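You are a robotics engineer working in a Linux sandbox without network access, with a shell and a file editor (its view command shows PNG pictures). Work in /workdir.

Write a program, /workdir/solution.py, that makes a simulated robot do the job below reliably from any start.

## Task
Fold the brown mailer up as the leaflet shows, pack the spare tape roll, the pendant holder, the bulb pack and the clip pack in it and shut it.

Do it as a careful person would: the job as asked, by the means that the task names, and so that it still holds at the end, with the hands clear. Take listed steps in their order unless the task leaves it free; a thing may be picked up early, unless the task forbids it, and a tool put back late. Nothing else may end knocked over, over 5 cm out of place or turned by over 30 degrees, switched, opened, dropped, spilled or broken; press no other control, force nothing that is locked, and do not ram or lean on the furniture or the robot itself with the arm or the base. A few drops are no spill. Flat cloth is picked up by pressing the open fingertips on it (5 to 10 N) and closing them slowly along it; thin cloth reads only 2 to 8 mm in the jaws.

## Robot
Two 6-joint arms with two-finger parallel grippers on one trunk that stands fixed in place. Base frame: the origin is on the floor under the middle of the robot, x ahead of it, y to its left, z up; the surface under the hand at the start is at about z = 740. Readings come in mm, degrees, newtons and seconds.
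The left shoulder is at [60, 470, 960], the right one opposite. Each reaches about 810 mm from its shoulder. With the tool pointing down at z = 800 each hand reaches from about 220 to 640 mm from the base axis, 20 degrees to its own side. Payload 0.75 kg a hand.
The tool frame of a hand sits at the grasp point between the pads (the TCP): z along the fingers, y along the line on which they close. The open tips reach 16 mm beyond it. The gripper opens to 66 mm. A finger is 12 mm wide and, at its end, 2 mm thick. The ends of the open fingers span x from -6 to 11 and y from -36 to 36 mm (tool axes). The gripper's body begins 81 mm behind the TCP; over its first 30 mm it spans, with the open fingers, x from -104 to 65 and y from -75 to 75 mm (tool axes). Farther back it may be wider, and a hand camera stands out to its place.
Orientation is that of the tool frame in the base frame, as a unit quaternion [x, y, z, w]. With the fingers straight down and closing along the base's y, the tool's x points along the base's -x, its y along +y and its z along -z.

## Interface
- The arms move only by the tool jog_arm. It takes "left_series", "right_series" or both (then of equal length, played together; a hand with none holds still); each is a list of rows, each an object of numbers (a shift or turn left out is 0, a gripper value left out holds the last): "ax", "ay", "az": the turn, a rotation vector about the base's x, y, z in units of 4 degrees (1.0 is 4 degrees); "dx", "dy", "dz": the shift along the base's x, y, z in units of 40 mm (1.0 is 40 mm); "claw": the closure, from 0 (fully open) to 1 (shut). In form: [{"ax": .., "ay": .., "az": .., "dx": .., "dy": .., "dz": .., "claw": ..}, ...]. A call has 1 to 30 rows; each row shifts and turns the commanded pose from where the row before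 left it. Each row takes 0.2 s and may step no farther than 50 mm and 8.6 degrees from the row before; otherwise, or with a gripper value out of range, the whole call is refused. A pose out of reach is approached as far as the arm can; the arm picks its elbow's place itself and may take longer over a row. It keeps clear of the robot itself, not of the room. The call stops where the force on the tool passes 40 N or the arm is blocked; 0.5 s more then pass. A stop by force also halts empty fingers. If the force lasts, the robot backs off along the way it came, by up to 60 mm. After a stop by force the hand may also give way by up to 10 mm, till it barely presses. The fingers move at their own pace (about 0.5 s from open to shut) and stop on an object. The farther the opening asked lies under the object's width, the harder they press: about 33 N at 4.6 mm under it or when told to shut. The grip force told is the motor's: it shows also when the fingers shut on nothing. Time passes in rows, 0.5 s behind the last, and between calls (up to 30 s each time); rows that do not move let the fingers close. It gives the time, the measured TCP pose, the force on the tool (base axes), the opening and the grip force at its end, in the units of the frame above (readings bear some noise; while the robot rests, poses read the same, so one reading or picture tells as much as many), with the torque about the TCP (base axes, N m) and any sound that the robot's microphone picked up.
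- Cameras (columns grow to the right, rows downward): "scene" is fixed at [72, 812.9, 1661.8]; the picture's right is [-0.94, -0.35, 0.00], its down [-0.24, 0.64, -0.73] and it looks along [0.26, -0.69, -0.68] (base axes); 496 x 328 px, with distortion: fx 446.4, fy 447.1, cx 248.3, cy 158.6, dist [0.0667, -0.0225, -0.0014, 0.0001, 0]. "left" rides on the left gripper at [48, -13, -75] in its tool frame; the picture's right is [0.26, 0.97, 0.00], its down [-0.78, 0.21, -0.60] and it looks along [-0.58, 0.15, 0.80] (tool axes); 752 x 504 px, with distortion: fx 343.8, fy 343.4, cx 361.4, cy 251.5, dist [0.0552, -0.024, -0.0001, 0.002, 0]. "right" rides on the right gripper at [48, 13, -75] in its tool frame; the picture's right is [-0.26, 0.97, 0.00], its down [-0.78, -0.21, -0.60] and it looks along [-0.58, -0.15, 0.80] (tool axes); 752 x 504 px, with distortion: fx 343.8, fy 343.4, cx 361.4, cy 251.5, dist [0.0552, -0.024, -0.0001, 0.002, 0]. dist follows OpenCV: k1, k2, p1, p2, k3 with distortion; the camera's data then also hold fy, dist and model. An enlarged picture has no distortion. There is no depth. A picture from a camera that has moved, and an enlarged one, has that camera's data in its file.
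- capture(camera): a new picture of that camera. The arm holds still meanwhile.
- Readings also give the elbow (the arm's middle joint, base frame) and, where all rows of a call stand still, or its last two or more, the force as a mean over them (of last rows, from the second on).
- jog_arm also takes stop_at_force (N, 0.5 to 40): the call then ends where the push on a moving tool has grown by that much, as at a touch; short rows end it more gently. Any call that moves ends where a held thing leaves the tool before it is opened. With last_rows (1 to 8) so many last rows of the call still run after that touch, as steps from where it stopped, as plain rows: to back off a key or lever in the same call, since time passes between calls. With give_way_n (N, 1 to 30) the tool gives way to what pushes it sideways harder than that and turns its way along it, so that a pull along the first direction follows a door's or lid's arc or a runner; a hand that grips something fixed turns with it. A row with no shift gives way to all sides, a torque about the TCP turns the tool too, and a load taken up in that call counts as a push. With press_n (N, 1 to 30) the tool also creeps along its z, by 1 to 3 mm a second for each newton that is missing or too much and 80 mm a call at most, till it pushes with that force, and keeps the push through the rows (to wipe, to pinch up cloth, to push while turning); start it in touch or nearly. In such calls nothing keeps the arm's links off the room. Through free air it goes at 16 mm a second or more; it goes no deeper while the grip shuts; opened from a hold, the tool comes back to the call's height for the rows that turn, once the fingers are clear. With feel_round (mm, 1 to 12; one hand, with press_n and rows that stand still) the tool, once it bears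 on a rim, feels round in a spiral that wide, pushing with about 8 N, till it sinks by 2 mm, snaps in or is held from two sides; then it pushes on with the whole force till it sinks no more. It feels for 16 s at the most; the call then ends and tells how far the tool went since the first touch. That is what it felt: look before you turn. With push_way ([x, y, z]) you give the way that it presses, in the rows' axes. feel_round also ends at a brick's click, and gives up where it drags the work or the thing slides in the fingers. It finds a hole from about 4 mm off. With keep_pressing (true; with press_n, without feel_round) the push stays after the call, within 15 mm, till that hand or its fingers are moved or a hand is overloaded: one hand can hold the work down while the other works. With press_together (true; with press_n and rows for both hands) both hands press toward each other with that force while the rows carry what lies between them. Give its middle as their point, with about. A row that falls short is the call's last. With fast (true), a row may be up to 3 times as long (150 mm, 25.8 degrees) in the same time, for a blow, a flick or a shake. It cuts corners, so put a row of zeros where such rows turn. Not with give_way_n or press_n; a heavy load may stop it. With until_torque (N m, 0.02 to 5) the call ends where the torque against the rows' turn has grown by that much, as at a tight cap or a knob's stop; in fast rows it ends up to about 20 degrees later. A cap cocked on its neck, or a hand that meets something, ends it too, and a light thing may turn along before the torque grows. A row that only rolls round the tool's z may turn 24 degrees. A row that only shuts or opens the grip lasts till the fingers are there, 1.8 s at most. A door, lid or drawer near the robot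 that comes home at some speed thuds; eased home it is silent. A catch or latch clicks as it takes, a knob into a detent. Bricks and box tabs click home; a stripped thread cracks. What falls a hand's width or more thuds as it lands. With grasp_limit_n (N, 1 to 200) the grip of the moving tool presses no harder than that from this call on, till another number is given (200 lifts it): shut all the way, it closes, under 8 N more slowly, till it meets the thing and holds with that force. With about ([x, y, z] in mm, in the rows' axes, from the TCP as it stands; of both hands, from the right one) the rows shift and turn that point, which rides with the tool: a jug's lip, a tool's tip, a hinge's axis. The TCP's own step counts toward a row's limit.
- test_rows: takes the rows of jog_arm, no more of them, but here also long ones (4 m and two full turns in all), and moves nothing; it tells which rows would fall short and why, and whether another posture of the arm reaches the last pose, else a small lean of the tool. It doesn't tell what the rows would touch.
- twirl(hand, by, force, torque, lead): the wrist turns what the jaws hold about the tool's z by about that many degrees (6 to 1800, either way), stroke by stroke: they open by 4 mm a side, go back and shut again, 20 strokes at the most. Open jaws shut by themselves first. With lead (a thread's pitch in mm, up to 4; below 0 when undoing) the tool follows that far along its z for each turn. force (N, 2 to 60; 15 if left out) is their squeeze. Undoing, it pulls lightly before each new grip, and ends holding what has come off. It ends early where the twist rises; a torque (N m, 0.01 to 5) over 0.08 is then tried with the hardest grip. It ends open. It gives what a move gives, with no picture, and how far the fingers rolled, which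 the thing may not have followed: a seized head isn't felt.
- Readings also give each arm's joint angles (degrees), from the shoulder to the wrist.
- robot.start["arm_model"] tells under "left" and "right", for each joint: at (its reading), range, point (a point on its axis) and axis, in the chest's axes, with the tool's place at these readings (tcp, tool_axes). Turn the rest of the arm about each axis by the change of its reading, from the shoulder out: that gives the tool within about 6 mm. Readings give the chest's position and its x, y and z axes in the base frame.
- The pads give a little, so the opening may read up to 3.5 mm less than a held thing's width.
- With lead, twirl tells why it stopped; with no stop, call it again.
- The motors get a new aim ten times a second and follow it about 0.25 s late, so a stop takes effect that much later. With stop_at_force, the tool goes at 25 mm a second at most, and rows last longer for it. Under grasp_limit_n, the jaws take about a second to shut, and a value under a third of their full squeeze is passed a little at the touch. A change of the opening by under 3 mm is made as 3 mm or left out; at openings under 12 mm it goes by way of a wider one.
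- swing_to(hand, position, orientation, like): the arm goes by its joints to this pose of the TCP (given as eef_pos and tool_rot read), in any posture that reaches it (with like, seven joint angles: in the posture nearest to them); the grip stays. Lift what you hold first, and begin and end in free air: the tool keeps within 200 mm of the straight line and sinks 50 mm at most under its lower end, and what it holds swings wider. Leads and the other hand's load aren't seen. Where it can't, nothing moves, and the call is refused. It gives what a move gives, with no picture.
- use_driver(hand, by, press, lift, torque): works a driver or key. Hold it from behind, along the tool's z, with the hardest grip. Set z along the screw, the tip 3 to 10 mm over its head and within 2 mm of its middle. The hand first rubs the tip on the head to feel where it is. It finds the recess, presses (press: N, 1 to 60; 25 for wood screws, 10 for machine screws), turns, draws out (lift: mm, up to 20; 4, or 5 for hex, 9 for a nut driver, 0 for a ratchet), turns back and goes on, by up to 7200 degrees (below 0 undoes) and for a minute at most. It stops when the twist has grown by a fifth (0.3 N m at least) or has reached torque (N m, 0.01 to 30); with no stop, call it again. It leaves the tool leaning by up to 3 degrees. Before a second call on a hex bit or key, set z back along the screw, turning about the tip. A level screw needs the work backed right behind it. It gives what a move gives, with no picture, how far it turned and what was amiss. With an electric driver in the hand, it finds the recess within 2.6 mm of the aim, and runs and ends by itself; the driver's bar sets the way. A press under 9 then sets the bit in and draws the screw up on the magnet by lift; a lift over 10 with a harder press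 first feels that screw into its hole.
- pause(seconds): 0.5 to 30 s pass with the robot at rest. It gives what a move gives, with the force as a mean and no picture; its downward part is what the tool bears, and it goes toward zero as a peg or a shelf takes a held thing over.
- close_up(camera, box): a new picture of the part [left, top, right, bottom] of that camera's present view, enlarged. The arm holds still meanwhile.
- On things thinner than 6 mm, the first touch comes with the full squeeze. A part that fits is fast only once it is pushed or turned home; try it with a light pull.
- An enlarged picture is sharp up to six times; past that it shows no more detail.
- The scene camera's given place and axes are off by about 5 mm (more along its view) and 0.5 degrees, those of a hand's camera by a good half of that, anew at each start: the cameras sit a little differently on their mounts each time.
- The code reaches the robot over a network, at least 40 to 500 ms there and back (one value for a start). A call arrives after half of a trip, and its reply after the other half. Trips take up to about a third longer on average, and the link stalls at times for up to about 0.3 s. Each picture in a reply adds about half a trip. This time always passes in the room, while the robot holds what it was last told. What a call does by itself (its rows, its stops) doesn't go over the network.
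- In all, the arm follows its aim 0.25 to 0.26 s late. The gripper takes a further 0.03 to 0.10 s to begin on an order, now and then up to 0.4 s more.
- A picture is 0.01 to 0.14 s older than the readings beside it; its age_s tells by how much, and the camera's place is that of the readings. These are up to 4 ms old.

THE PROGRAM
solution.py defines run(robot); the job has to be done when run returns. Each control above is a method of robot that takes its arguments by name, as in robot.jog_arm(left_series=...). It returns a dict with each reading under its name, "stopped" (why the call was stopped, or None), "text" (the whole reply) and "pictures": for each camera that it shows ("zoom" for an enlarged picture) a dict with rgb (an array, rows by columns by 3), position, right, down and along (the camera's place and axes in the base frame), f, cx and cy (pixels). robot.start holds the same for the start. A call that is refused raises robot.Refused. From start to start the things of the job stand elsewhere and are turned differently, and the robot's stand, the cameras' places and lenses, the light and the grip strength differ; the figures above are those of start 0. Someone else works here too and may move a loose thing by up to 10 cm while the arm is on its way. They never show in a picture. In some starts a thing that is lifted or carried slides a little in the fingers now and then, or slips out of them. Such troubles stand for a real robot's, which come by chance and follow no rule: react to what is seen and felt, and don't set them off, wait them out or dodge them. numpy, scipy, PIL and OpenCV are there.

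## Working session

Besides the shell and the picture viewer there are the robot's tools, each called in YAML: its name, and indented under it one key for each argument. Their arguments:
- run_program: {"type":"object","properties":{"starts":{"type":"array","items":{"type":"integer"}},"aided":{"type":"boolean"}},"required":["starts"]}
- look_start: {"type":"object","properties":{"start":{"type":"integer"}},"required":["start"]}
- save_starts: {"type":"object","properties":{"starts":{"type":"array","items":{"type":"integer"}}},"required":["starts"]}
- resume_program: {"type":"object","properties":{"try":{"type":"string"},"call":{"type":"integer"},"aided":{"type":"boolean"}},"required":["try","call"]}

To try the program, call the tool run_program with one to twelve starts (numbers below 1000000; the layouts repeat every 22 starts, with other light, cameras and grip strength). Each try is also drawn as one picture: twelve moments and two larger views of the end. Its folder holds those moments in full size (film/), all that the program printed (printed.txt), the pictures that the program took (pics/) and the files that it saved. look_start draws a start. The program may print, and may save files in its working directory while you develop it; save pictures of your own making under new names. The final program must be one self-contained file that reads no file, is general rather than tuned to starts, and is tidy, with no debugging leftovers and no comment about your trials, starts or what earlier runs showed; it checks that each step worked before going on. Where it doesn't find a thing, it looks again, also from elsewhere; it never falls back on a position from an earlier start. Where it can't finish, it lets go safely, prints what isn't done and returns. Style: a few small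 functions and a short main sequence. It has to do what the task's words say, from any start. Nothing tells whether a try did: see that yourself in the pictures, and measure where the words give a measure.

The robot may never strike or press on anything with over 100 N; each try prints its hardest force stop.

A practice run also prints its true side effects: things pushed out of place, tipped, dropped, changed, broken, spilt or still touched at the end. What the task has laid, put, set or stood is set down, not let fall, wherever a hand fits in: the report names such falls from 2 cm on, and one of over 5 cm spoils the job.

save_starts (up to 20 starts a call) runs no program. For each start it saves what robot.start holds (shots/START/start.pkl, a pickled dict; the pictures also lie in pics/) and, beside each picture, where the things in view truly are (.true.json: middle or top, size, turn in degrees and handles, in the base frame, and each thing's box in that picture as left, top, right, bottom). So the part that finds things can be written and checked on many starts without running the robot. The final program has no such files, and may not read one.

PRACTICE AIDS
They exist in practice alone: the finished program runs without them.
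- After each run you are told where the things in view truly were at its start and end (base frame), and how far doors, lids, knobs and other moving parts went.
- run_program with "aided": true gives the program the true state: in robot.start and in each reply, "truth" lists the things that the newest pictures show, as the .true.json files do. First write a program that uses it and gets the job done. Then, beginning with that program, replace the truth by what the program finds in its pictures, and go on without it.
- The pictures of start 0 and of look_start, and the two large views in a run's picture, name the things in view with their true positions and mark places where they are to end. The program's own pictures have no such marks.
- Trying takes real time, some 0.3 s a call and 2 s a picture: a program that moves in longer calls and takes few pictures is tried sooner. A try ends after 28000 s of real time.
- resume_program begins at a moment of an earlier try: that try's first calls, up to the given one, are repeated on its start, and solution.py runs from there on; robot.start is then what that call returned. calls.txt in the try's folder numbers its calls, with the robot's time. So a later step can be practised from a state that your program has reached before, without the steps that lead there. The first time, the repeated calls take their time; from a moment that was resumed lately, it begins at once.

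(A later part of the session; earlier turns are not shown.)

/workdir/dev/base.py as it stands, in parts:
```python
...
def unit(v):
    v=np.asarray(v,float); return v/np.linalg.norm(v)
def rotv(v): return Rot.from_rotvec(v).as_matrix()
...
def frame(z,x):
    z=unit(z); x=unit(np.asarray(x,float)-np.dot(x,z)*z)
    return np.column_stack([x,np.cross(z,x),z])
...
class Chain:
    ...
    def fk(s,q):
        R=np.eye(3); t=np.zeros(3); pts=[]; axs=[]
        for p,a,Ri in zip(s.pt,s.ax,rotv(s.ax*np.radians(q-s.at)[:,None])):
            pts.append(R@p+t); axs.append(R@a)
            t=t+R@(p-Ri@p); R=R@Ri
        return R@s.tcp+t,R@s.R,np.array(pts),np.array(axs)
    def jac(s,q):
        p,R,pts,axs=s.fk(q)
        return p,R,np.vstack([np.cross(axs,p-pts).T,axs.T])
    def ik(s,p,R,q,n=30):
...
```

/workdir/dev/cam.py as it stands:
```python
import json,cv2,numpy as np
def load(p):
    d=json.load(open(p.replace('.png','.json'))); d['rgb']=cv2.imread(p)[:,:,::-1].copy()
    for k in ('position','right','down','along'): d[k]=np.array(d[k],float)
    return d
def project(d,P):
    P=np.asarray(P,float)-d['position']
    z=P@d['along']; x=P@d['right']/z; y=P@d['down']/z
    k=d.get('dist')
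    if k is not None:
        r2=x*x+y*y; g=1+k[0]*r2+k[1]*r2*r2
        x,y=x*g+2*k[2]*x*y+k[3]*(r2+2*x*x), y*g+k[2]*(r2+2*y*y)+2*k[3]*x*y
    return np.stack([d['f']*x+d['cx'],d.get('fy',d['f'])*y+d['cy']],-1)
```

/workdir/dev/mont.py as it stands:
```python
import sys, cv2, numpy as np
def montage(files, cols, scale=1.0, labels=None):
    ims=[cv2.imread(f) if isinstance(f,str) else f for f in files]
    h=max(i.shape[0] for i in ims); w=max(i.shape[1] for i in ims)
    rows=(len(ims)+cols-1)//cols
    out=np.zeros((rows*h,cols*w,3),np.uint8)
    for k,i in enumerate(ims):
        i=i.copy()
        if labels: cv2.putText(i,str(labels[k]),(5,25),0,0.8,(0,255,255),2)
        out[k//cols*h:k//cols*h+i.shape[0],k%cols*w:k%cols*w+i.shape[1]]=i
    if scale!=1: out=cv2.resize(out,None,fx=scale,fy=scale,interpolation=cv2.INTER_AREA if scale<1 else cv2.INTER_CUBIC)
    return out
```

View /workdir/v/a.png

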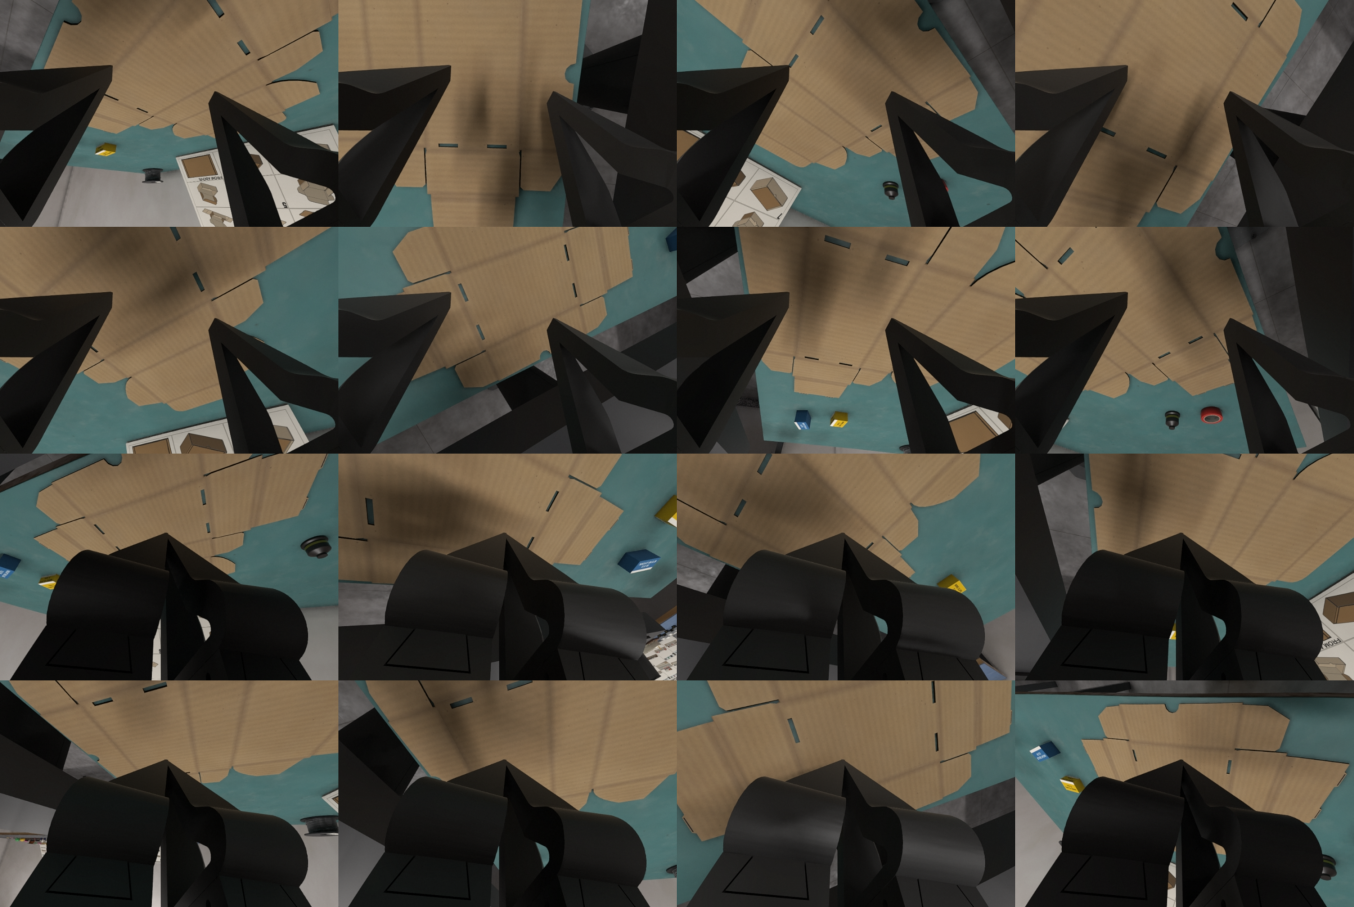

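```bash
cd /workdir; cat > dev/model.py <<'EOF'
TABLE=740.0
def mirror(pts): return [(u,-v) for u,v in pts[::-1]]
def both(pts): return pts+mirror(pts)
def blank_panels():
    """name -> (parent, hinge point, outward direction, outline) in the flat blank's frame"""
    notch=[(-114.5+10.5*np.sin(a),10.5*np.cos(a)) for a in np.linspace(0,np.pi/2,4)[:-1]]
    corner=[(254+22*np.sin(a),56+22*np.cos(a)) for a in np.linspace(0,np.pi/2,5)]
    P={'base':(None,(0,0),(1,0),both([(-56.5,93.4),(56.5,93.4)])),
       'front':('base',(-56.5,0),(-1,0),both(notch[::-1]+[(-114.5,91),(-56.5,91)])+[(-104,0)]),
       'back':('base',(56.5,0),(1,0),both([(56.5,91),(114.5,91)])),
       'lid':('back',(114.5,0),(1,0),both([(114.5,83.3),(225.5,83.3)])),
       'tuck':('lid',(224.2,0),(1,0),both([(224.2,78)]+corner))}
    ear=[(59.7,90),(59.7,138.5),(63.5,142.3),(97.3,142.3),(111,117.5),(112.7,90)]
    wing=[(117.5,82.1),(119,90),(122.5,98),(128,105.5),(135,113),(148,123),(163,132),(201.5,132),(218.5,82.1)]
    for s,n in ((1,'L'),(-1,'R')):
        side=(lambda p:p) if s>0 else mirror
        P['outer'+n]=('base',(0,93.4*s),(0,s),side([(-56.5,93.4),(-58,101),(-58,152.7),(58,152.7),(58,101),(56.5,93.4)]))
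        P['top'+n]=('outer'+n,(0,151.4*s),(0,s),side([(-54,151.4),(-54,158.4),(54,158.4),(54,151.4)]))
        tab=[(17.5,215.4),(19.5,218.4),(37.5,218.4),(39.5,215.4)]
        P['inner'+n]=('top'+n,(0,158.4*s),(0,s),side([(-54,158.4),(-51,215.4)]+[(-u,v) for u,v in tab[::-1]]+tab+[(51,215.4),(54,158.4)]))
        P['bear'+n]=('back',(0,90*s),(0,s),side(ear))
        P['fear'+n]=('front',(0,90*s),(0,s),side([(-u,v) for u,v in ear[::-1]]))
        P['wing'+n]=('lid',(0,82.1*s),(0,s),side(wing))
    return P
PANELS=blank_panels()
EOF
cat > dev/calib.py <<'EOF'
import sys,glob; sys.path.insert(0,'/workdir/dev')
from base import *
from cam import *
exec(open('/workdir/dev/model.py').read())
from scipy.ndimage import map_coordinates, gaussian_filter
from matplotlib_free import *
EOF
cat > dev/calib.py <<'EOF'
import sys,glob; sys.path.insert(0,'/workdir/dev')
from base import *
from cam import *
exec(open('/workdir/dev/model.py').read())
from scipy.ndimage import map_coordinates, gaussian_filter
def outline(step=3):
    polys=[np.array(p[3],np.float32) for p in PANELS.values()]
    pts=[];nrm=[];ids=[]
    slots=[np.array([(a*18,b*85),(a*41.5,b*85),(a*41.5,b*89.5),(a*18,b*89.5)],np.float32) for a in(1,-1) for b in (1,-1)]
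    for k,poly in enumerate(polys+slots):
        sg=np.sign(cv2.contourArea(poly,True))*(1 if k<len(polys) else -1)
        for j,(a,b) in enumerate(zip(poly,np.roll(poly,-1,0))):
            L=np.linalg.norm(b-a); n=max(1,int(L/step)); t=(b-a)/L; nn=sg*np.array([t[1],-t[0]])
            if L<4: continue
            for s in (np.arange(n)+.5)/n:
                p=a+(b-a)*s; o=p+nn*1.0
                if k<len(polys) and any(cv2.pointPolygonTest(q,(float(o[0]),float(o[1])),False)>=0 for q in polys): continue
                pts.append(p);nrm.append(nn);ids.append((k,j))
    return np.array(pts),np.array(nrm),np.array(ids)
OP,ON,OI=outline()
def world(pose,p,z=743):
    c,s=np.cos(pose[2]),np.sin(pose[2])
    return np.c_[pose[0]+c*p[:,0]-s*p[:,1],pose[1]+s*p[:,0]+c*p[:,1],np.full(len(p),z)]
def moved(d,x):
    e=dict(d); R=rotv(x[3:6]/300)
    e['position']=d['position']+x[:3]
    for k in ('right','down','along'): e[k]=R@d[k]
    return e
def truepose(T):
    A=[];B=[]
    L={'back wall':(56.5,0),'front wall':(-56.5,0),'left inner wall':(0,158.3),'right inner wall':(0,-158.3),'left outer wall':(0,93.3),'right outer wall':(0,-93.3),'left wall top':(0,151.35),'right wall top':(0,-151.35),'lid':(114.5,0),'tuck flap':(224.2,0),
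    'left back ear':(86.3,89.9),'right back ear':(86.3,-89.9),'left front ear':(-86.3,89.9),'right front ear':(-86.3,-89.9),'left lid wing':(168,82.1),'right lid wing':(168,-82.1)}
    for t in T:
        n=t['name'][13:]
        if 'pivot' in t and n in L: A.append(L[n]);B.append(t['pivot'][:2])
        if t['name']=='brown mailer': A.append((0,0));B.append(t['centre'][:2]);y0=np.radians(t['yaw']+90);c0=t['centre'][:2]
    A=np.array(A,float);B=np.array(B)
    return least_squares(lambda x:(world(x,A)[:,:2]-B).ravel(),[*c0,y0]).x
def fit(d,pose,x0=None,verbose=False):
    im=d['rgb'].astype(np.float32); r,g,b=im[...,0],im[...,1],im[...,2]
    card=((r-b)/(r+b+20)>0.12)&(r>45)&(r>g)
    dark=(im.max(2)<48)
    dark=cv2.morphologyEx(dark.astype(np.uint8),cv2.MORPH_OPEN,np.ones((9,9)))
    dark=cv2.dilate(dark,np.ones((5,5)))>0
    F=gaussian_filter(r,0.7); C=gaussian_filter(card.astype(np.float32),0.7)
    W=world(pose,OP); Wn=world(pose,OP+ON*0.5); Wt=world(pose,OP+ON[:,::-1]*[.5,-.5])
    x=np.zeros(6) if x0 is None else x0.copy()
    for rad in (50,40,30,20,12,8,5,4,3,3):
        e=moved(d,x); q=project(e,W); t=project(e,Wt)-q; n=t[:,::-1]*[1,-1]; n/=np.linalg.norm(n,axis=1)[:,None]
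        n*=np.sign(((project(e,Wn)-q)*n).sum(1))[:,None]
        dv=W-e['position']; ok=(dv@e['along']>0.55*np.linalg.norm(dv,axis=1))&(q[:,0]>3)&(q[:,1]>3)&(q[:,0]<im.shape[1]-4)&(q[:,1]<im.shape[0]-4)
        s=np.arange(-rad-1,rad+1.01,0.5); S=q[:,None]+s[None,:,None]*n[:,None]
        smp=lambda I:map_coordinates(I,[S[...,1],S[...,0]],order=1,mode='nearest')
        prof=smp(C if rad>5 else F); gr=prof[:,:-4]-prof[:,4:]; sc=s[2:-2]
        gr[smp(dark.astype(np.float32))[:,2:-2]>0]=0
        k=np.argmax(gr*(1-0.3*np.abs(sc)/rad),1); i=np.arange(len(k)); best=gr[i,k]
        k=np.clip(k,1,len(sc)-2); den=gr[i,k-1]-2*gr[i,k]+gr[i,k+1]
        off=sc[k]+0.25*np.clip((gr[i,k-1]-gr[i,k+1])/np.minimum(den,-1e-6),-1,1)
        ok&=best>(0.4 if rad>5 else 15)
        tq=q+off[:,None]*n
        f=lambda y:np.r_[((project(moved(d,y),W[ok])-tq[ok])*n[ok]).sum(1),y*0.02]
        sol=least_squares(f,x,loss='cauchy',f_scale=max(0.7,rad/6)); x=sol.x
    res=sol.fun[:-6]
    return x,ok,res,q,n,off,sol
if __name__=='__main__':
    np.set_printoptions(precision=1,suppress=True,linewidth=150)
    for run in sys.argv[1:]:
        L=pickle.load(open(run+'/log.pkl','rb')); pose=truepose([t for _,r in L for t in r.get('truth',[])])
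        files=sorted(f for f in glob.glob(run+'/pics/*.png') if '000_' not in f); k=0; out=[]; ims=[]
        for tag,r in L:
            if 'left_eef_pos' in r: last=r
            if tag[0]=='cap':
                h=tag[1]; d=load(files[k]); k+=1
                x,ok,res,q,n,off,sol=fit(d,pose)
                R=rotv(x[3:]/300); p=np.array(last[h+'_eef_pos']); dp=d['position']+x[:3]+R@(p-d['position'])-p
                Rt=Rot.from_quat(last[h+'_tool_rot']).as_matrix()
                print(h[0],ok.sum(),round(np.median(np.abs(res)),2),'dTCP',dp,'rot',np.degrees(x[3:]/300),'tool',Rt.T@np.degrees(x[3:]/300),np.array(last[h+'_joint angles'])[[0,1,3,4,5,6]])
                out.append((h,last,d,x,ok,res,pose,sol.jac))
                im=d['rgb'][:,:,::-1].copy()
                for a in q[ok]: cv2.circle(im,tuple(int(v) for v in a),2,(0,0,255),-1)
                ims.append(im)
        pickle.dump(out,open(run+'/fit.pkl','wb'))
        from mont import montage
        cv2.imwrite('/workdir/v/a.png',montage(ims[:16],4,0.45))
EOF
python3 dev/calib.py runs/007_start21
```

```text
l 404 0.25 dTCP [-4.3 -7.   1.4] rot [-0.5 -1.8 -2.3] tool [-0.3 -1.6  2.4] [ 65.   19.7 113.9 -20.6  27.1  24.9]
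l 195 0.2 dTCP [-3.5 -1.8 -2.3] rot [ 0.9 -2.  -1.6] tool [ 0.8 -1.   2.4] [ 54.2  23.7 108.2  33.7  27.5 106.4]
l 368 0.21 dTCP [ 0.2 -5.5  0.1] rot [ 0.4 -2.5 -0.9] tool [ 0.9 -2.2  1.1] [66.8 36.4 72.1 -4.4 65.  97.6]
l 198 0.2 dTCP [-4.7 -1.1 -2.4] rot [ 1.1 -2.1 -1.5] tool [ 1.4 -0.6  2.3] [ 47.7  29.  104.6  46.   30.  125.3]
l 298 0.22 dTCP [ 0.6 -3.3 -0.8] rot [ 0.2 -2.4 -1.6] tool [-1.8 -1.6  1.5] [55.  31.9 85.   0.2 63.6 10.7]
l 373 0.25 dTCP [-5.6 -4.8  0.9] rot [ 0.2 -2.  -2. ] tool [0.  1.2 2.6] [  53.     9.5  120.3   -1.3   19.8 -154.2]
l 362 0.25 dTCP [-0.6 -3.3 -1. ] rot [ 0.2 -2.2 -1.6] tool [-1.9  0.1  1.9] [ 54.   25.6  98.3   7.   50.3 -36.5]
l 325 0.24 dTCP [ 0.3 -4.  -0.6] rot [ 0.4 -2.5 -1.1] tool [ 1.4 -2.1  1.1] [ 64.9  35.4  77.4   0.1  68.  109.1]
l 398 0.24 dTCP [-1.9 -6.6  2.8] rot [-0.5 -1.9 -2. ] tool [ 0.1 -2.1  1.9] [ 73.7  14.2 109.1 -21.7  47.7  55.9]
l 177 0.2 dTCP [-2.9 -4.1 -1.7] rot [ 0.3 -1.6 -1.3] tool [0.  1.2 1.8] [  54.    31.1   90.6   14.1   42.7 -125.1]
l 235 0.21 dTCP [-1.7 -4.   0. ] rot [ 0.5 -2.2 -1.3] tool [-0.7  1.9  1.7] [ 52.6  31.3  80.    1.9  58.4 -97.7]
l 127 0.2 dTCP [ 0.3 -3.7 -0.2] rot [ 0.  -2.3 -1.4] tool [-2.1 -0.2  1.7] [ 58.1  25.1  90.1   0.8  58.9 -28.5]
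l 238 0.17 dTCP [-4.1 -0.3 -4.3] rot [ 1.6 -1.7 -1.3] tool [0.1 2.1 1.7] [  33.1   25.9  100.5   43.1   52.9 -111. ]
l 153 0.24 dTCP [-1.3 -2.7 -1.3] rot [ 0.5 -2.2 -1.4] tool [-1.4  1.4  1.8] [ 49.7  26.5  93.7  11.5  54.7 -73.4]
l 247 0.25 dTCP [-5.8 -5.9  1.2] rot [ 0.1 -1.8 -2.1] tool [-0.2  1.2  2.5] [  56.5   17.9  116.5  -11.7   20.9 -137. ]
l 334 0.21 dTCP [-1.7 -2.7 -0.4] rot [ 0.2 -2.4 -1.5] tool [-0.6 -1.6  2.3] [ 60.9   6.4 117.9  16.2  36.1  34.4]
r 416 0.23 dTCP [ 9.1 -8.5  3.2] rot [ 0.8  3.9 -2.2] tool [-0.4  2.2  4. ] [ 57.2  16.3 117.6  48.9  24.6  28. ]
r 394 0.25 dTCP [  6.6 -13.7   2.2] rot [-0.8  3.6 -2.2] tool [2.  2.9 2.5] [64.4 34.6 72.4 -0.8 66.9 83.1]
r 165 1.11 dTCP [  18.9 -117.8  -53.2] rot [12.8 -2.1 -1.9] tool [10.3 -3.   7.4] [ 79.7  18.7 117.9 -70.5  28.7  -1.5]
r 601 0.24 dTCP [ 17.9 -13.9   2.8] rot [ 0.3  0.3 -4.7] tool [-1.3  3.2  3.3] [ 88.5   7.9 137.1 -83.6  44.5  23.8]
r 397 0.25 dTCP [  8.5 -10.9   2. ] rot [-0.5  3.5 -2.5] tool [-2.3  2.5  2.7] [67.1 31.9 82.5 -4.1 60.1 15. ]
r 264 0.22 dTCP [  2.1 -14.7  -1.6] rot [-0.7  3.6 -3.5] tool [ 0.8 -3.5  3.5] [  65.6   35.6   81.2  -17.2   51.2 -147.1]
r 308 0.25 dTCP [ -1.5 -10.1   2.6] rot [-0.4  3.8 -2.3] tool [ 1.5 -3.4  2.4] [  57.5   40.5   67.4   -2.4   67.6 -153. ]
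r 173 0.25 dTCP [-0.1 -7.8  2.9] rot [-0.1  3.9 -2.7] tool [-0.5 -3.6  3.1] [  58.9   33.6   86.8    3.4   54.2 -117.4]
r 135 0.23 dTCP [  5.2 -14.7  -2.5] rot [-1.5  3.1 -3.6] tool [ 0.4 -3.1  3.9] [  70.7   34.4   88.3  -14.5   34.5 -159.6]
r 229 0.25 dTCP [10.8 -4.1  5. ] rot [ 1.7  3.6 -2.1] tool [-2.9  0.6  3.4] [ 50.5  25.1 111.5  51.6  34.2 -23.1]
r 298 0.24 dTCP [ 8.8 -6.9  2.5] rot [ 1.1  3.8 -2.3] tool [-2.1  0.6  4.1] [ 53.1  14.1 117.3  31.4  21.9 -30.6]
r 91 0.14 dTCP [ 5.  -6.6  2.1] rot [ 0.1  3.9 -2.3] tool [-3.4 -0.8  2.8] [ 62.9  34.8  74.6   3.2  62.9 -40.9]
r 58 0.21 dTCP [ 4.  -7.3  2.4] rot [-2.3  3.8 -1.5] tool [3.8 0.2 2.7] [ 57.9  30.3  88.6  17.4  51.8 101.7]
r 294 0.25 dTCP [ 9.9 -4.1  5.8] rot [ 1.8  3.4 -2.4] tool [-2.6  1.2  3.5] [ 46.3  19.8 118.6  55.6  37.2  -8.4]
r 193 0.25 dTCP [12.1 -5.1  6.8] rot [ 2.2  3.6 -1.9] tool [-2.8  0.6  3.7] [ 46.1  25.9 109.   63.7  32.2 -27.2]
r 212 0.18 dTCP [  6.1 -14.3   3.2] rot [-1.4  3.7 -1.3] tool [3.6 1.5 1.3] [ 70.2  54.   36.3  -0.3  88.6 116.9]
```

View /workdir/v/a.png

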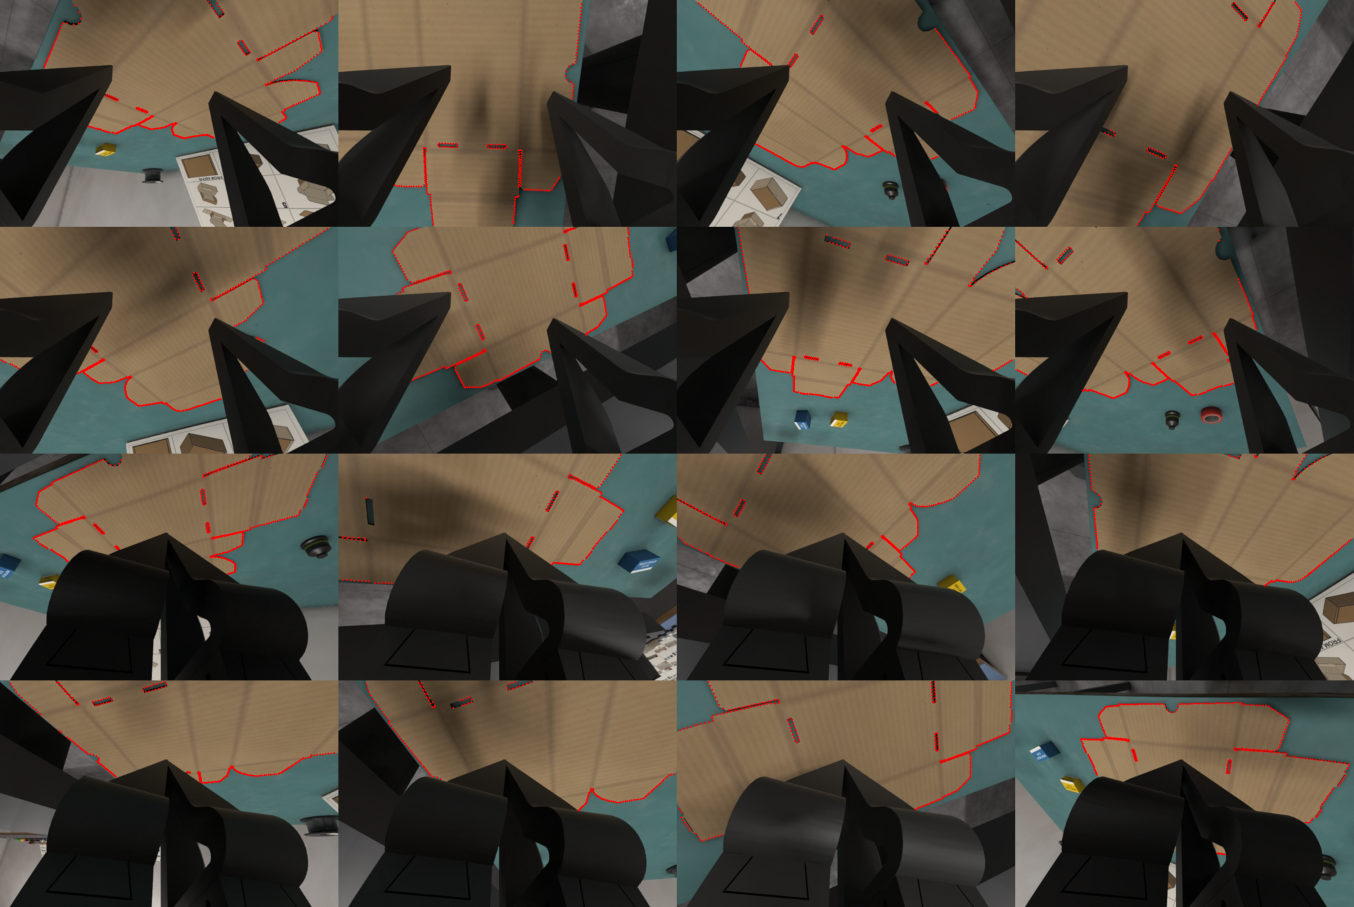

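```bash
cd /workdir; python3 dev/calib.py runs/007_start12 >/dev/null; cat > dev/errfit.py <<'EOF'
import sys; sys.path.insert(0,'/workdir/dev')
from base import *
np.set_printoptions(precision=2,suppress=True,linewidth=170)
def gravity(ch,q):
    p,R,pts,axs=ch.fk(q)
    ms=[(0.8,(pts[1]+pts[2])/2,1),(0.55,(pts[2]+pts[3])/2,2),(0.4,(pts[3]+pts[4])/2,3),(0.1,pts[4],4),(0.7,p-R[:,2]*115,5)]
    return np.array([sum(m*9.81e-3*np.cross(c-pts[j],-Z)@axs[j] for m,c,k in ms if k>=j) for j in range(6)])
for run in sys.argv[1:]:
    L=pickle.load(open(run+'/log.pkl','rb')); st=L[0][1]; out=pickle.load(open(run+'/fit.pkl','rb'))
    for h in ('left','right'):
        ch=Chain(st['arm_model'][h],np.array(st['chest position']))
        D=[]
        for hh,last,d,x,ok,res,pose,J in out:
            if hh!=h or np.median(np.abs(res))>.5 or ok.sum()<120: continue
            q=np.array(last[h+'_joint angles'])[[0,1,3,4,5,6]]
            p=np.array(last[h+'_eef_pos']); Rt=Rot.from_quat(last[h+'_tool_rot']).as_matrix()
            p0,R0,Jq=ch.jac(q); _,_,pts,axs=ch.fk(q)
            R=rotv(x[3:]/300); dp=d['position']+x[:3]+R@(p-d['position'])-p
            D.append((q,p,Rt,Jq,np.r_[dp,x[3:]/300],gravity(ch,q),p0-p,pts,R0))
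        print(run,h,'fk-reading',np.std([d[6] for d in D],0),np.mean([d[6] for d in D],0))
        W=np.r_[1,1,1,200,200,200]
        for mode in ('off','off+sag','off+sag+len'):
            A=[];b=[]
            for q,p,Rt,Jq,e,g,_,pts,R0 in D:
                cols=[Jq*np.radians(1),np.vstack([Rt,np.zeros((3,3))]),np.vstack([np.zeros((3,3)),Rt*np.radians(1)])]
                if 'sag' in mode: cols.append((Jq*np.radians(1)*g)[:,1:5])
                if 'len' in mode:
                    cols.append(np.vstack([np.column_stack([unit(pts[2]-pts[1]),unit(pts[4]-pts[2]),X,Y,Z]),np.zeros((3,5))]))
                A.append(np.hstack(cols)*W[:,None]); b.append(e*W)
            A=np.vstack(A);b=np.hstack(b); n=A.shape[1]
            pri=np.r_[[2]*6,[3]*3,[.3]*3,[1]*4,[3]*5][:n]
            s=np.linalg.lstsq(np.vstack([A,np.diag(0.5/pri)]),np.r_[b,np.zeros(n)],rcond=None)[0]
            r=(b-A@s).reshape(-1,6)/W; r[:,3:]=np.degrees(r[:,3:])
            print('  ',mode,'rms',np.sqrt((r**2).mean(0)),'par',s)
EOF
python3 dev/errfit.py runs/007_start21 runs/007_start12
```

```text
runs/007_start21 left fk-reading [0.19 0.26 0.31] [-0.05 -0.01 -0.  ]
   off rms [0.64 0.53 0.39 0.17 0.21 0.13] par [ 1.16 -0.    0.21 -2.47 -1.21  0.81 -0.66 -0.18 -0.41 -0.02 -0.15 -0.02]
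   off+sag rms [0.63 0.53 0.38 0.17 0.21 0.12] par [ 1.16 -0.29  0.47 -2.46 -1.21  0.81 -0.65 -0.19 -0.04 -0.03 -0.15 -0.02  0.03 -0.07  0.22  0.43]
   off+sag+len rms [0.32 0.33 0.34 0.11 0.14 0.1 ] par [ 0.47 -1.08  0.54 -2.35 -1.04  0.12 -0.7   0.22 -0.05 -0.03 -0.2  -0.    0.07  0.03  0.31 -0.05  1.39  2.4  -5.07 -2.38 -1.69]
runs/007_start21 right fk-reading [0.19 0.23 0.29] [-0.12 -0.06 -0.15]
   off rms [0.94 0.84 0.49 0.34 0.39 0.35] par [-2.05 -0.21 -0.08  3.42  2.53 -0.81 -3.23 -2.96 -1.   -0.01 -0.13 -0.01]
   off+sag rms [1.01 0.74 0.48 0.35 0.35 0.31] par [-2.07 -0.87  1.39  3.44  2.67 -0.84 -3.57 -3.27 -0.12  0.05 -0.14 -0.01  0.08 -0.46 -0.17  1.  ]
   off+sag+len rms [0.49 0.52 0.46 0.19 0.12 0.11] par [-0.88 -1.01  0.67  3.26  2.47  0.31 -3.63 -2.43 -0.47 -0.04 -0.26  0.01  0.04 -0.08 -0.16  0.15  0.9   1.18  9.05 -4.52 -1.27]
runs/007_start12 left fk-reading [0.28 0.23 0.33] [-0.07 -0.12  0.  ]
   off rms [0.47 1.14 0.46 0.18 0.13 0.1 ] par [ 0.41  1.   -0.87 -2.7   1.26 -3.06 -1.81  3.54 -0.55  0.32  0.35  0.07]
   off+sag rms [0.46 1.   0.43 0.21 0.14 0.09] par [ 0.42  1.2  -0.41 -2.71  1.25 -3.06 -1.72  3.54 -0.69  0.32  0.37  0.07 -0.02 -0.14 -0.58 -0.01]
   off+sag+len rms [0.33 0.39 0.33 0.13 0.14 0.09] par [ 0.45 -0.61  0.43 -2.68  0.91 -3.06 -1.61  3.48  0.77  0.29  0.34  0.07  0.04  0.11  0.03 -0.17  1.96  2.37  1.94 -2.6  -1.35]
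runs/007_start12 right fk-reading [0.33 0.2  0.21] [ 0.07 -0.14  0.11]
   off rms [0.74 1.09 0.66 0.28 0.18 0.08] par [-0.39 -0.85  0.51  3.08 -1.65 -2.38 -5.13 -0.14  3.   -0.29  0.01 -0.05]
   off+sag rms [0.69 1.   0.66 0.26 0.17 0.1 ] par [-0.39 -1.11  0.41  3.09 -1.7  -2.4  -4.96 -0.16  3.16 -0.29  0.08 -0.06  0.03  0.05 -0.11  0.59]
   off+sag+len rms [0.47 0.7  0.53 0.2  0.15 0.09] par [-0.78 -1.19  0.56  3.16 -1.44 -2.78 -4.79 -0.24  3.1  -0.23  0.07 -0.06  0.09 -0.2  -0.42  0.8  -1.71  2.16 -4.33 -1.52  2.08]
```

```bash
cd /workdir; cat > dev/fric.py <<'EOF'
import sys; sys.path.insert(0,'/workdir/dev')
from base import *
np.set_printoptions(precision=2,suppress=True,linewidth=170)
exec(open('/workdir/dev/errfit.py').read().split('for run')[0])
for run in sys.argv[1:]:
    L=pickle.load(open(run+'/log.pkl','rb')); st=L[0][1]
    for h in ('left','right'):
        ch=Chain(st['arm_model'][h],np.array(st['chest position']))
        rows=[];prev=None
        for tag,r in L:
            if 'left_eef_pos' not in r: continue
            q=np.array(r[h+'_joint angles'])[[0,1,3,4,5,6]]
            if tag[0]=='swing' and tag[1]==h:
                qc,e=ch.ik(tag[2],tag[3],q)
                p0,R0,J=ch.jac(q)
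                tau=J.T@np.r_[np.array(r[h+'_force'])/1000,r[h+'_wrist_torque']]
                rows.append((q-qc,q-prev,gravity(ch,q),tau))
            prev=q
        E,Dq,G,T=[np.array(x) for x in zip(*rows)]
        print(run,h)
        for j in range(6):
            A=np.c_[np.ones(len(E)),np.sign(Dq[:,j]),G[:,j]]
            s=np.linalg.lstsq(A,E[:,j],rcond=None)[0]
            o=np.argsort(Dq[:,j])
            print(j,s,np.std(E[:,j]-A@s).round(2))
            if h=='left' and '21' in run: print('   dq',Dq[o,j].round(0),'\n   e ',E[o,j],'\n   tau',T[o,j])
EOF
python3 dev/fric.py runs/007_start21 runs/007_start12
```

```text
runs/007_start21 left
0 [-0.01 -0.18  0.  ] 0.07
   dq [-25. -20. -19. -11.  -2.  -1.   1.   4.   6.   7.   7.   9.  11.  13.  17.  20.] 
   e  [ 0.15  0.09  0.23  0.17  0.28  0.12 -0.19 -0.16 -0.16 -0.09 -0.23 -0.09 -0.23 -0.1  -0.34 -0.25] 
   tau [ 0.07  0.27 -0.27  0.53  0.15  0.55  0.26 -0.3  -0.33 -0.33  0.07  0.24 -0.51 -0.56 -0.1  -0.29]
1 [ 0.36 -0.99  0.13] 0.12
   dq [-22. -21. -11.  -9.  -7.  -6.   0.   1.   1.   3.   4.  10.  13.  13.  16.  17.] 
   e  [2.04 2.16 1.9  2.25 2.31 2.27 0.71 0.32 0.46 0.22 0.17 0.43 0.21 0.26 0.22 0.27] 
   tau [ 0.1   0.03  0.43  0.73  0.23 -0.13  1.11  1.04 -1.53  0.91  0.14  1.23 -1.2   0.97  0.72  0.38]
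2 [-0.96 -0.53  0.39] 0.12
   dq [-36. -22. -21. -19. -18. -11.  -7.  -6.   1.  10.  10.  19.  23.  32.  32.  35.] 
   e  [ 1.02  0.78  0.75  0.87  0.94  1.14  0.88  0.96 -0.16 -0.01 -0.5  -0.4  -0.21 -0.22 -0.32 -0.07] 
   tau [ 2.76  2.45  2.96  2.93  2.33  2.43  2.77  1.77 -1.73 -2.4  -1.48 -1.29 -1.27 -2.22 -1.79 -2.  ]
3 [-0.06 -0.23 -0.16] 0.3
   dq [-46. -38. -32. -23. -22. -20. -12.  -7.  -2.  -1.   8.  28.  36.  42.  50.  54.] 
   e  [ 0.42  0.29  0.61 -0.39  0.1   0.47  0.44  0.14 -0.53  0.11 -0.26 -0.24  0.04 -0.36 -0.54 -0.24] 
   tau [ 0.13 -0.05 -0.22  0.01 -0.14 -0.07  0.21 -0.19  0.11 -0.06 -0.08 -0.05 -0.07  0.43  0.22 -0.11]
4 [ 0.15 -0.25 -0.45] 0.17
   dq [-52. -44. -35. -34. -20.  -6.  -5.   0.   0.   2.  15.  16.  18.  30.  34.  38.] 
   e  [ 0.57  0.09  0.41  0.39  0.29  0.54  0.11  0.05 -0.03 -0.27 -0.   -0.52 -0.06  0.05 -0.27 -0.12] 
   tau [-0.29 -0.93 -0.82 -0.62 -1.31 -0.12  1.48  1.02 -1.55  1.39 -1.2   1.3   1.68  1.28  1.7   1.75]
5 [    0.06    -0.39 -1125.98] 0.23
   dq [-181. -165. -114.  -82.  -64.  -53.  -20.   -9.   27.   28.   38.   69.   82.  118.  146.  171.] 
   e  [ 0.05  0.96  0.24  0.14  0.78  0.62  0.2   0.24 -0.37 -0.06 -0.6  -0.6  -0.42 -0.03 -0.32 -0.03] 
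   tau [ 0.    0.08  0.05 -0.    0.09  0.04  0.07  0.01  0.02 -0.02 -0.   -0.    0.01 -0.05 -0.02 -0.08]
runs/007_start21 right
0 [-0.   -0.18  0.  ] 0.08
1 [ 0.26 -1.07  0.14] 0.13
2 [-0.38 -0.43  0.22] 0.13
3 [-0.07 -0.19  0.81] 0.24
4 [-0.12 -0.3   1.08] 0.2
5 [  -0.     -0.28 -409.81] 0.25
runs/007_start12 left
0 [ 0.02 -0.13  0.  ] 0.06
1 [ 0.2  -1.16  0.16] 0.22
2 [-0.08 -0.51  0.11] 0.15
3 [ 0.01 -0.14  1.41] 0.2
4 [ 0.03 -0.3   0.23] 0.18
5 [  -0.02   -0.21 4238.33] 0.32
runs/007_start12 right
0 [-0.04 -0.2   0.  ] 0.06
1 [ 0.12 -1.13  0.16] 0.2
2 [-0.2  -0.48  0.16] 0.15
3 [ 0.08 -0.27  1.37] 0.15
4 [ 0.05 -0.31  1.02] 0.19
5 [  -0.05   -0.28 2184.92] 0.22
```

```bash
cd /workdir
cat > dev/exp2.py <<'EOF'
def run(robot):
    st=robot.start; d=st['pictures']['scene']
    robot.swing_to(hand='right',position=[250,-600,900],orientation=[0,1,0,0])
    p=np.array([400,-90,960.]); log=[]
    al=unit(p-d['position']); z=unit(np.cross(al,Z))
    for claw,xs in ((0,np.cross(z,al)),(0,al),(1,al),(1,np.cross(z,al))):
        R=frame(z,xs)
        r=robot.swing_to(hand='left',position=p.tolist(),orientation=Rot.from_matrix(R).as_quat().tolist())
        r=robot.jog_arm(left_series=[{'claw':claw}])
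        for back,w in ((30,48),(90,110)):
            c=p-z*back-d['position']; u=d['cx']+d['f']*(c@d['right'])/(c@d['along']); v=d['cy']+d['f']*(c@d['down'])/(c@d['along'])
            robot.close_up(camera='scene',box=[int(u-w),int(max(0,v-w*.66)),int(u+w),int(max(0,v-w*.66)+w*1.32)])
            log.append({k:v for k,v in r.items() if k!='pictures'})
    pickle.dump(log,open('log.pkl','wb'))
EOF
cat dev/base.py dev/exp2.py > solution.py
```

```text
(no output)
```

run_program:
  starts: [4]

```text
start 4: the program ran to its end; ended at 20 s after 17 calls; force stops 0; side effects: none; picture: runs/008_start4/film.png
truly, at the start (base frame, mm): brown mailer middle [377.0, -142.0, 741.0], turned -85.0 degrees; spare tape roll middle [355.0, 234.0, 748.0], turned 52.0 degrees; brown mailer inside top [381.0, -141.0, 743.0], turned -85.0 degrees; pendant holder middle [450.0, 220.0, 756.0], turned -118.0 degrees; bulb pack middle [259.0, -378.0, 755.0], turned -94.0 degrees; clip pack middle [486.0, -414.0, 751.0], turned -62.0 degrees; brown mailer left inner wall middle [362.0, 45.0, 741.0], turned to 0.0 degrees (shut 90.0, open 0.0); brown mailer left wall top middle [364.0, 13.0, 741.0], turned to 0.0 degrees (shut 90.0, open 0.0); brown mailer left outer wall middle [367.0, -19.0, 741.0], turned to -0.0 degrees (shut 90.0, open 0.0); brown mailer left front ear middle [284.0, -34.0, 741.0], turned to -0.0 degrees (shut 90.0, open 0.0); brown mailer left back ear middle [451.0, -20.0, 741.0], turned to 0.0 degrees (shut 90.0, open 0.0); brown mailer right inner wall middle [392.0, -328.0, 741.0], turned to 0.0 degrees (shut 90.0, open 0.0); brown mailer left lid wing middle [538.0, -25.0, 741.0], turned to 0.0 degrees (shut 90.0, open 0.0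); brown mailer front wall middle [292.0, -148.0, 741.0], turned to 0.0 degrees (shut 90.0, open 0.0); brown mailer right wall top middle [389.0, -296.0, 741.0], turned to 0.0 degrees (shut 90.0, open 0.0); brown mailer back wall middle [462.0, -135.0, 741.0], turned to -0.0 degrees (shut 90.0, open 0.0)
truly, at the end (base frame, mm): brown mailer middle [377.0, -142.0, 741.0], turned -85.0 degrees; spare tape roll middle [355.0, 234.0, 748.0], turned 52.0 degrees; brown mailer inside top [381.0, -141.0, 743.0], turned -85.0 degrees; pendant holder middle [450.0, 220.0, 756.0], turned -118.0 degrees; bulb pack middle [259.0, -378.0, 755.0], turned -94.0 degrees; clip pack middle [486.0, -414.0, 751.0], turned -62.0 degrees; brown mailer back wall middle [462.0, -135.0, 741.0], turned to -0.0 degrees (shut 90.0, open 0.0); brown mailer left back ear middle [451.0, -20.0, 741.0], turned to 0.0 degrees (shut 90.0, open 0.0); brown mailer left outer wall middle [367.0, -19.0, 741.0], turned to -0.0 degrees (shut 90.0, open 0.0); brown mailer left wall top middle [364.0, 13.0, 741.0], turned to 0.0 degrees (shut 90.0, open 0.0); brown mailer front wall middle [292.0, -148.0, 741.0], turned to 0.0 degrees (shut 90.0, open 0.0); brown mailer left inner wall middle [362.0, 45.0, 741.0], turned to 0.0 degrees (shut 90.0, open 0.0); brown mailer lid middle [546.0, -128.0, 741.0], turned to -0.0 degrees (shut 90.0, open 0.0); brown mailer left lid wing middle [538.0, -25.0, 741.0], turned to 0.0 degrees (shut 90.0, open 0.0); brown mailer right back ear middle [470.0, -249.0, 741.0], turned to 0.0 degrees (shut 90.0, open 0.0); brown mailer right outer wall middle [387.0, -264.0, 741.0], turned to -0.0 degrees (shut 90.0, open 0.0)
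truly, parts that move: brown mailer left inner wall turns from 90 (shut) to 0 (open) degrees: 0 at the start, 0 to 0 on the way, 0 at the end; brown mailer left wall top turns from 90 (shut) to 0 (open) degrees: 0 at the start, 0 to 0 on the way, 0 at the end; brown mailer left outer wall turns from 90 (shut) to 0 (open) degrees: -0 at the start, -0 to -0 on the way, -0 at the end; brown mailer left front ear turns from 90 (shut) to 0 (open) degrees: -0 at the start, -0 to -0 on the way, -0 at the end; brown mailer left back ear turns from 90 (shut) to 0 (open) degrees: 0 at the start, 0 to 0 on the way, 0 at the end; brown mailer right inner wall turns from 90 (shut) to 0 (open) degrees: 0 at the start, 0 to 0 on the way, 0 at the end; brown mailer left lid wing turns from 90 (shut) to 0 (open) degrees: 0 at the start, 0 to 0 on the way, 0 at the end; brown mailer front wall turns from 90 (shut) to 0 (open) degrees: 0 at the start, 0 to 0 on the way, 0 at the end
```

```bash
cd /workdir; python3 -c "
import sys,glob,pickle; sys.path.insert(0,'dev')
from mont import *
from base import *
from cam import *
f=sorted(glob.glob('runs/008_start4/pics/*_zoom.png')); L=pickle.load(open('runs/008_start4/log.pkl','rb'))
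ims=[]
for k,(x,r) in enumerate(zip(f,L)):
    d=load(x); im=(255*(d['rgb'][:,:,::-1]/255.)**0.55).astype(np.uint8)
    p=np.array(r['left_eef_pos']);R=Rot.from_quat(r['left_tool_rot']).as_matrix()
    a=1 if k//2 in(1,2) else 0
    st=10 if k%2==0 else 50
    for z in range(-200,30,st):
        for y in range(-150,151,st):
            P=np.zeros(3);P[2]=z;P[a]=y; q=project(d,p+R@P)
            cv2.circle(im,tuple(int(round(v)) for v in q),1 if y or z else 3,(0,0,255) if y>0 else (0,255,255),-1)
    ims.append(im)
cv2.imwrite('v/a.png',montage([ims[i] for i in (0,2,4,1,3,5)],3,1))
"
```

```text
(no output)
```

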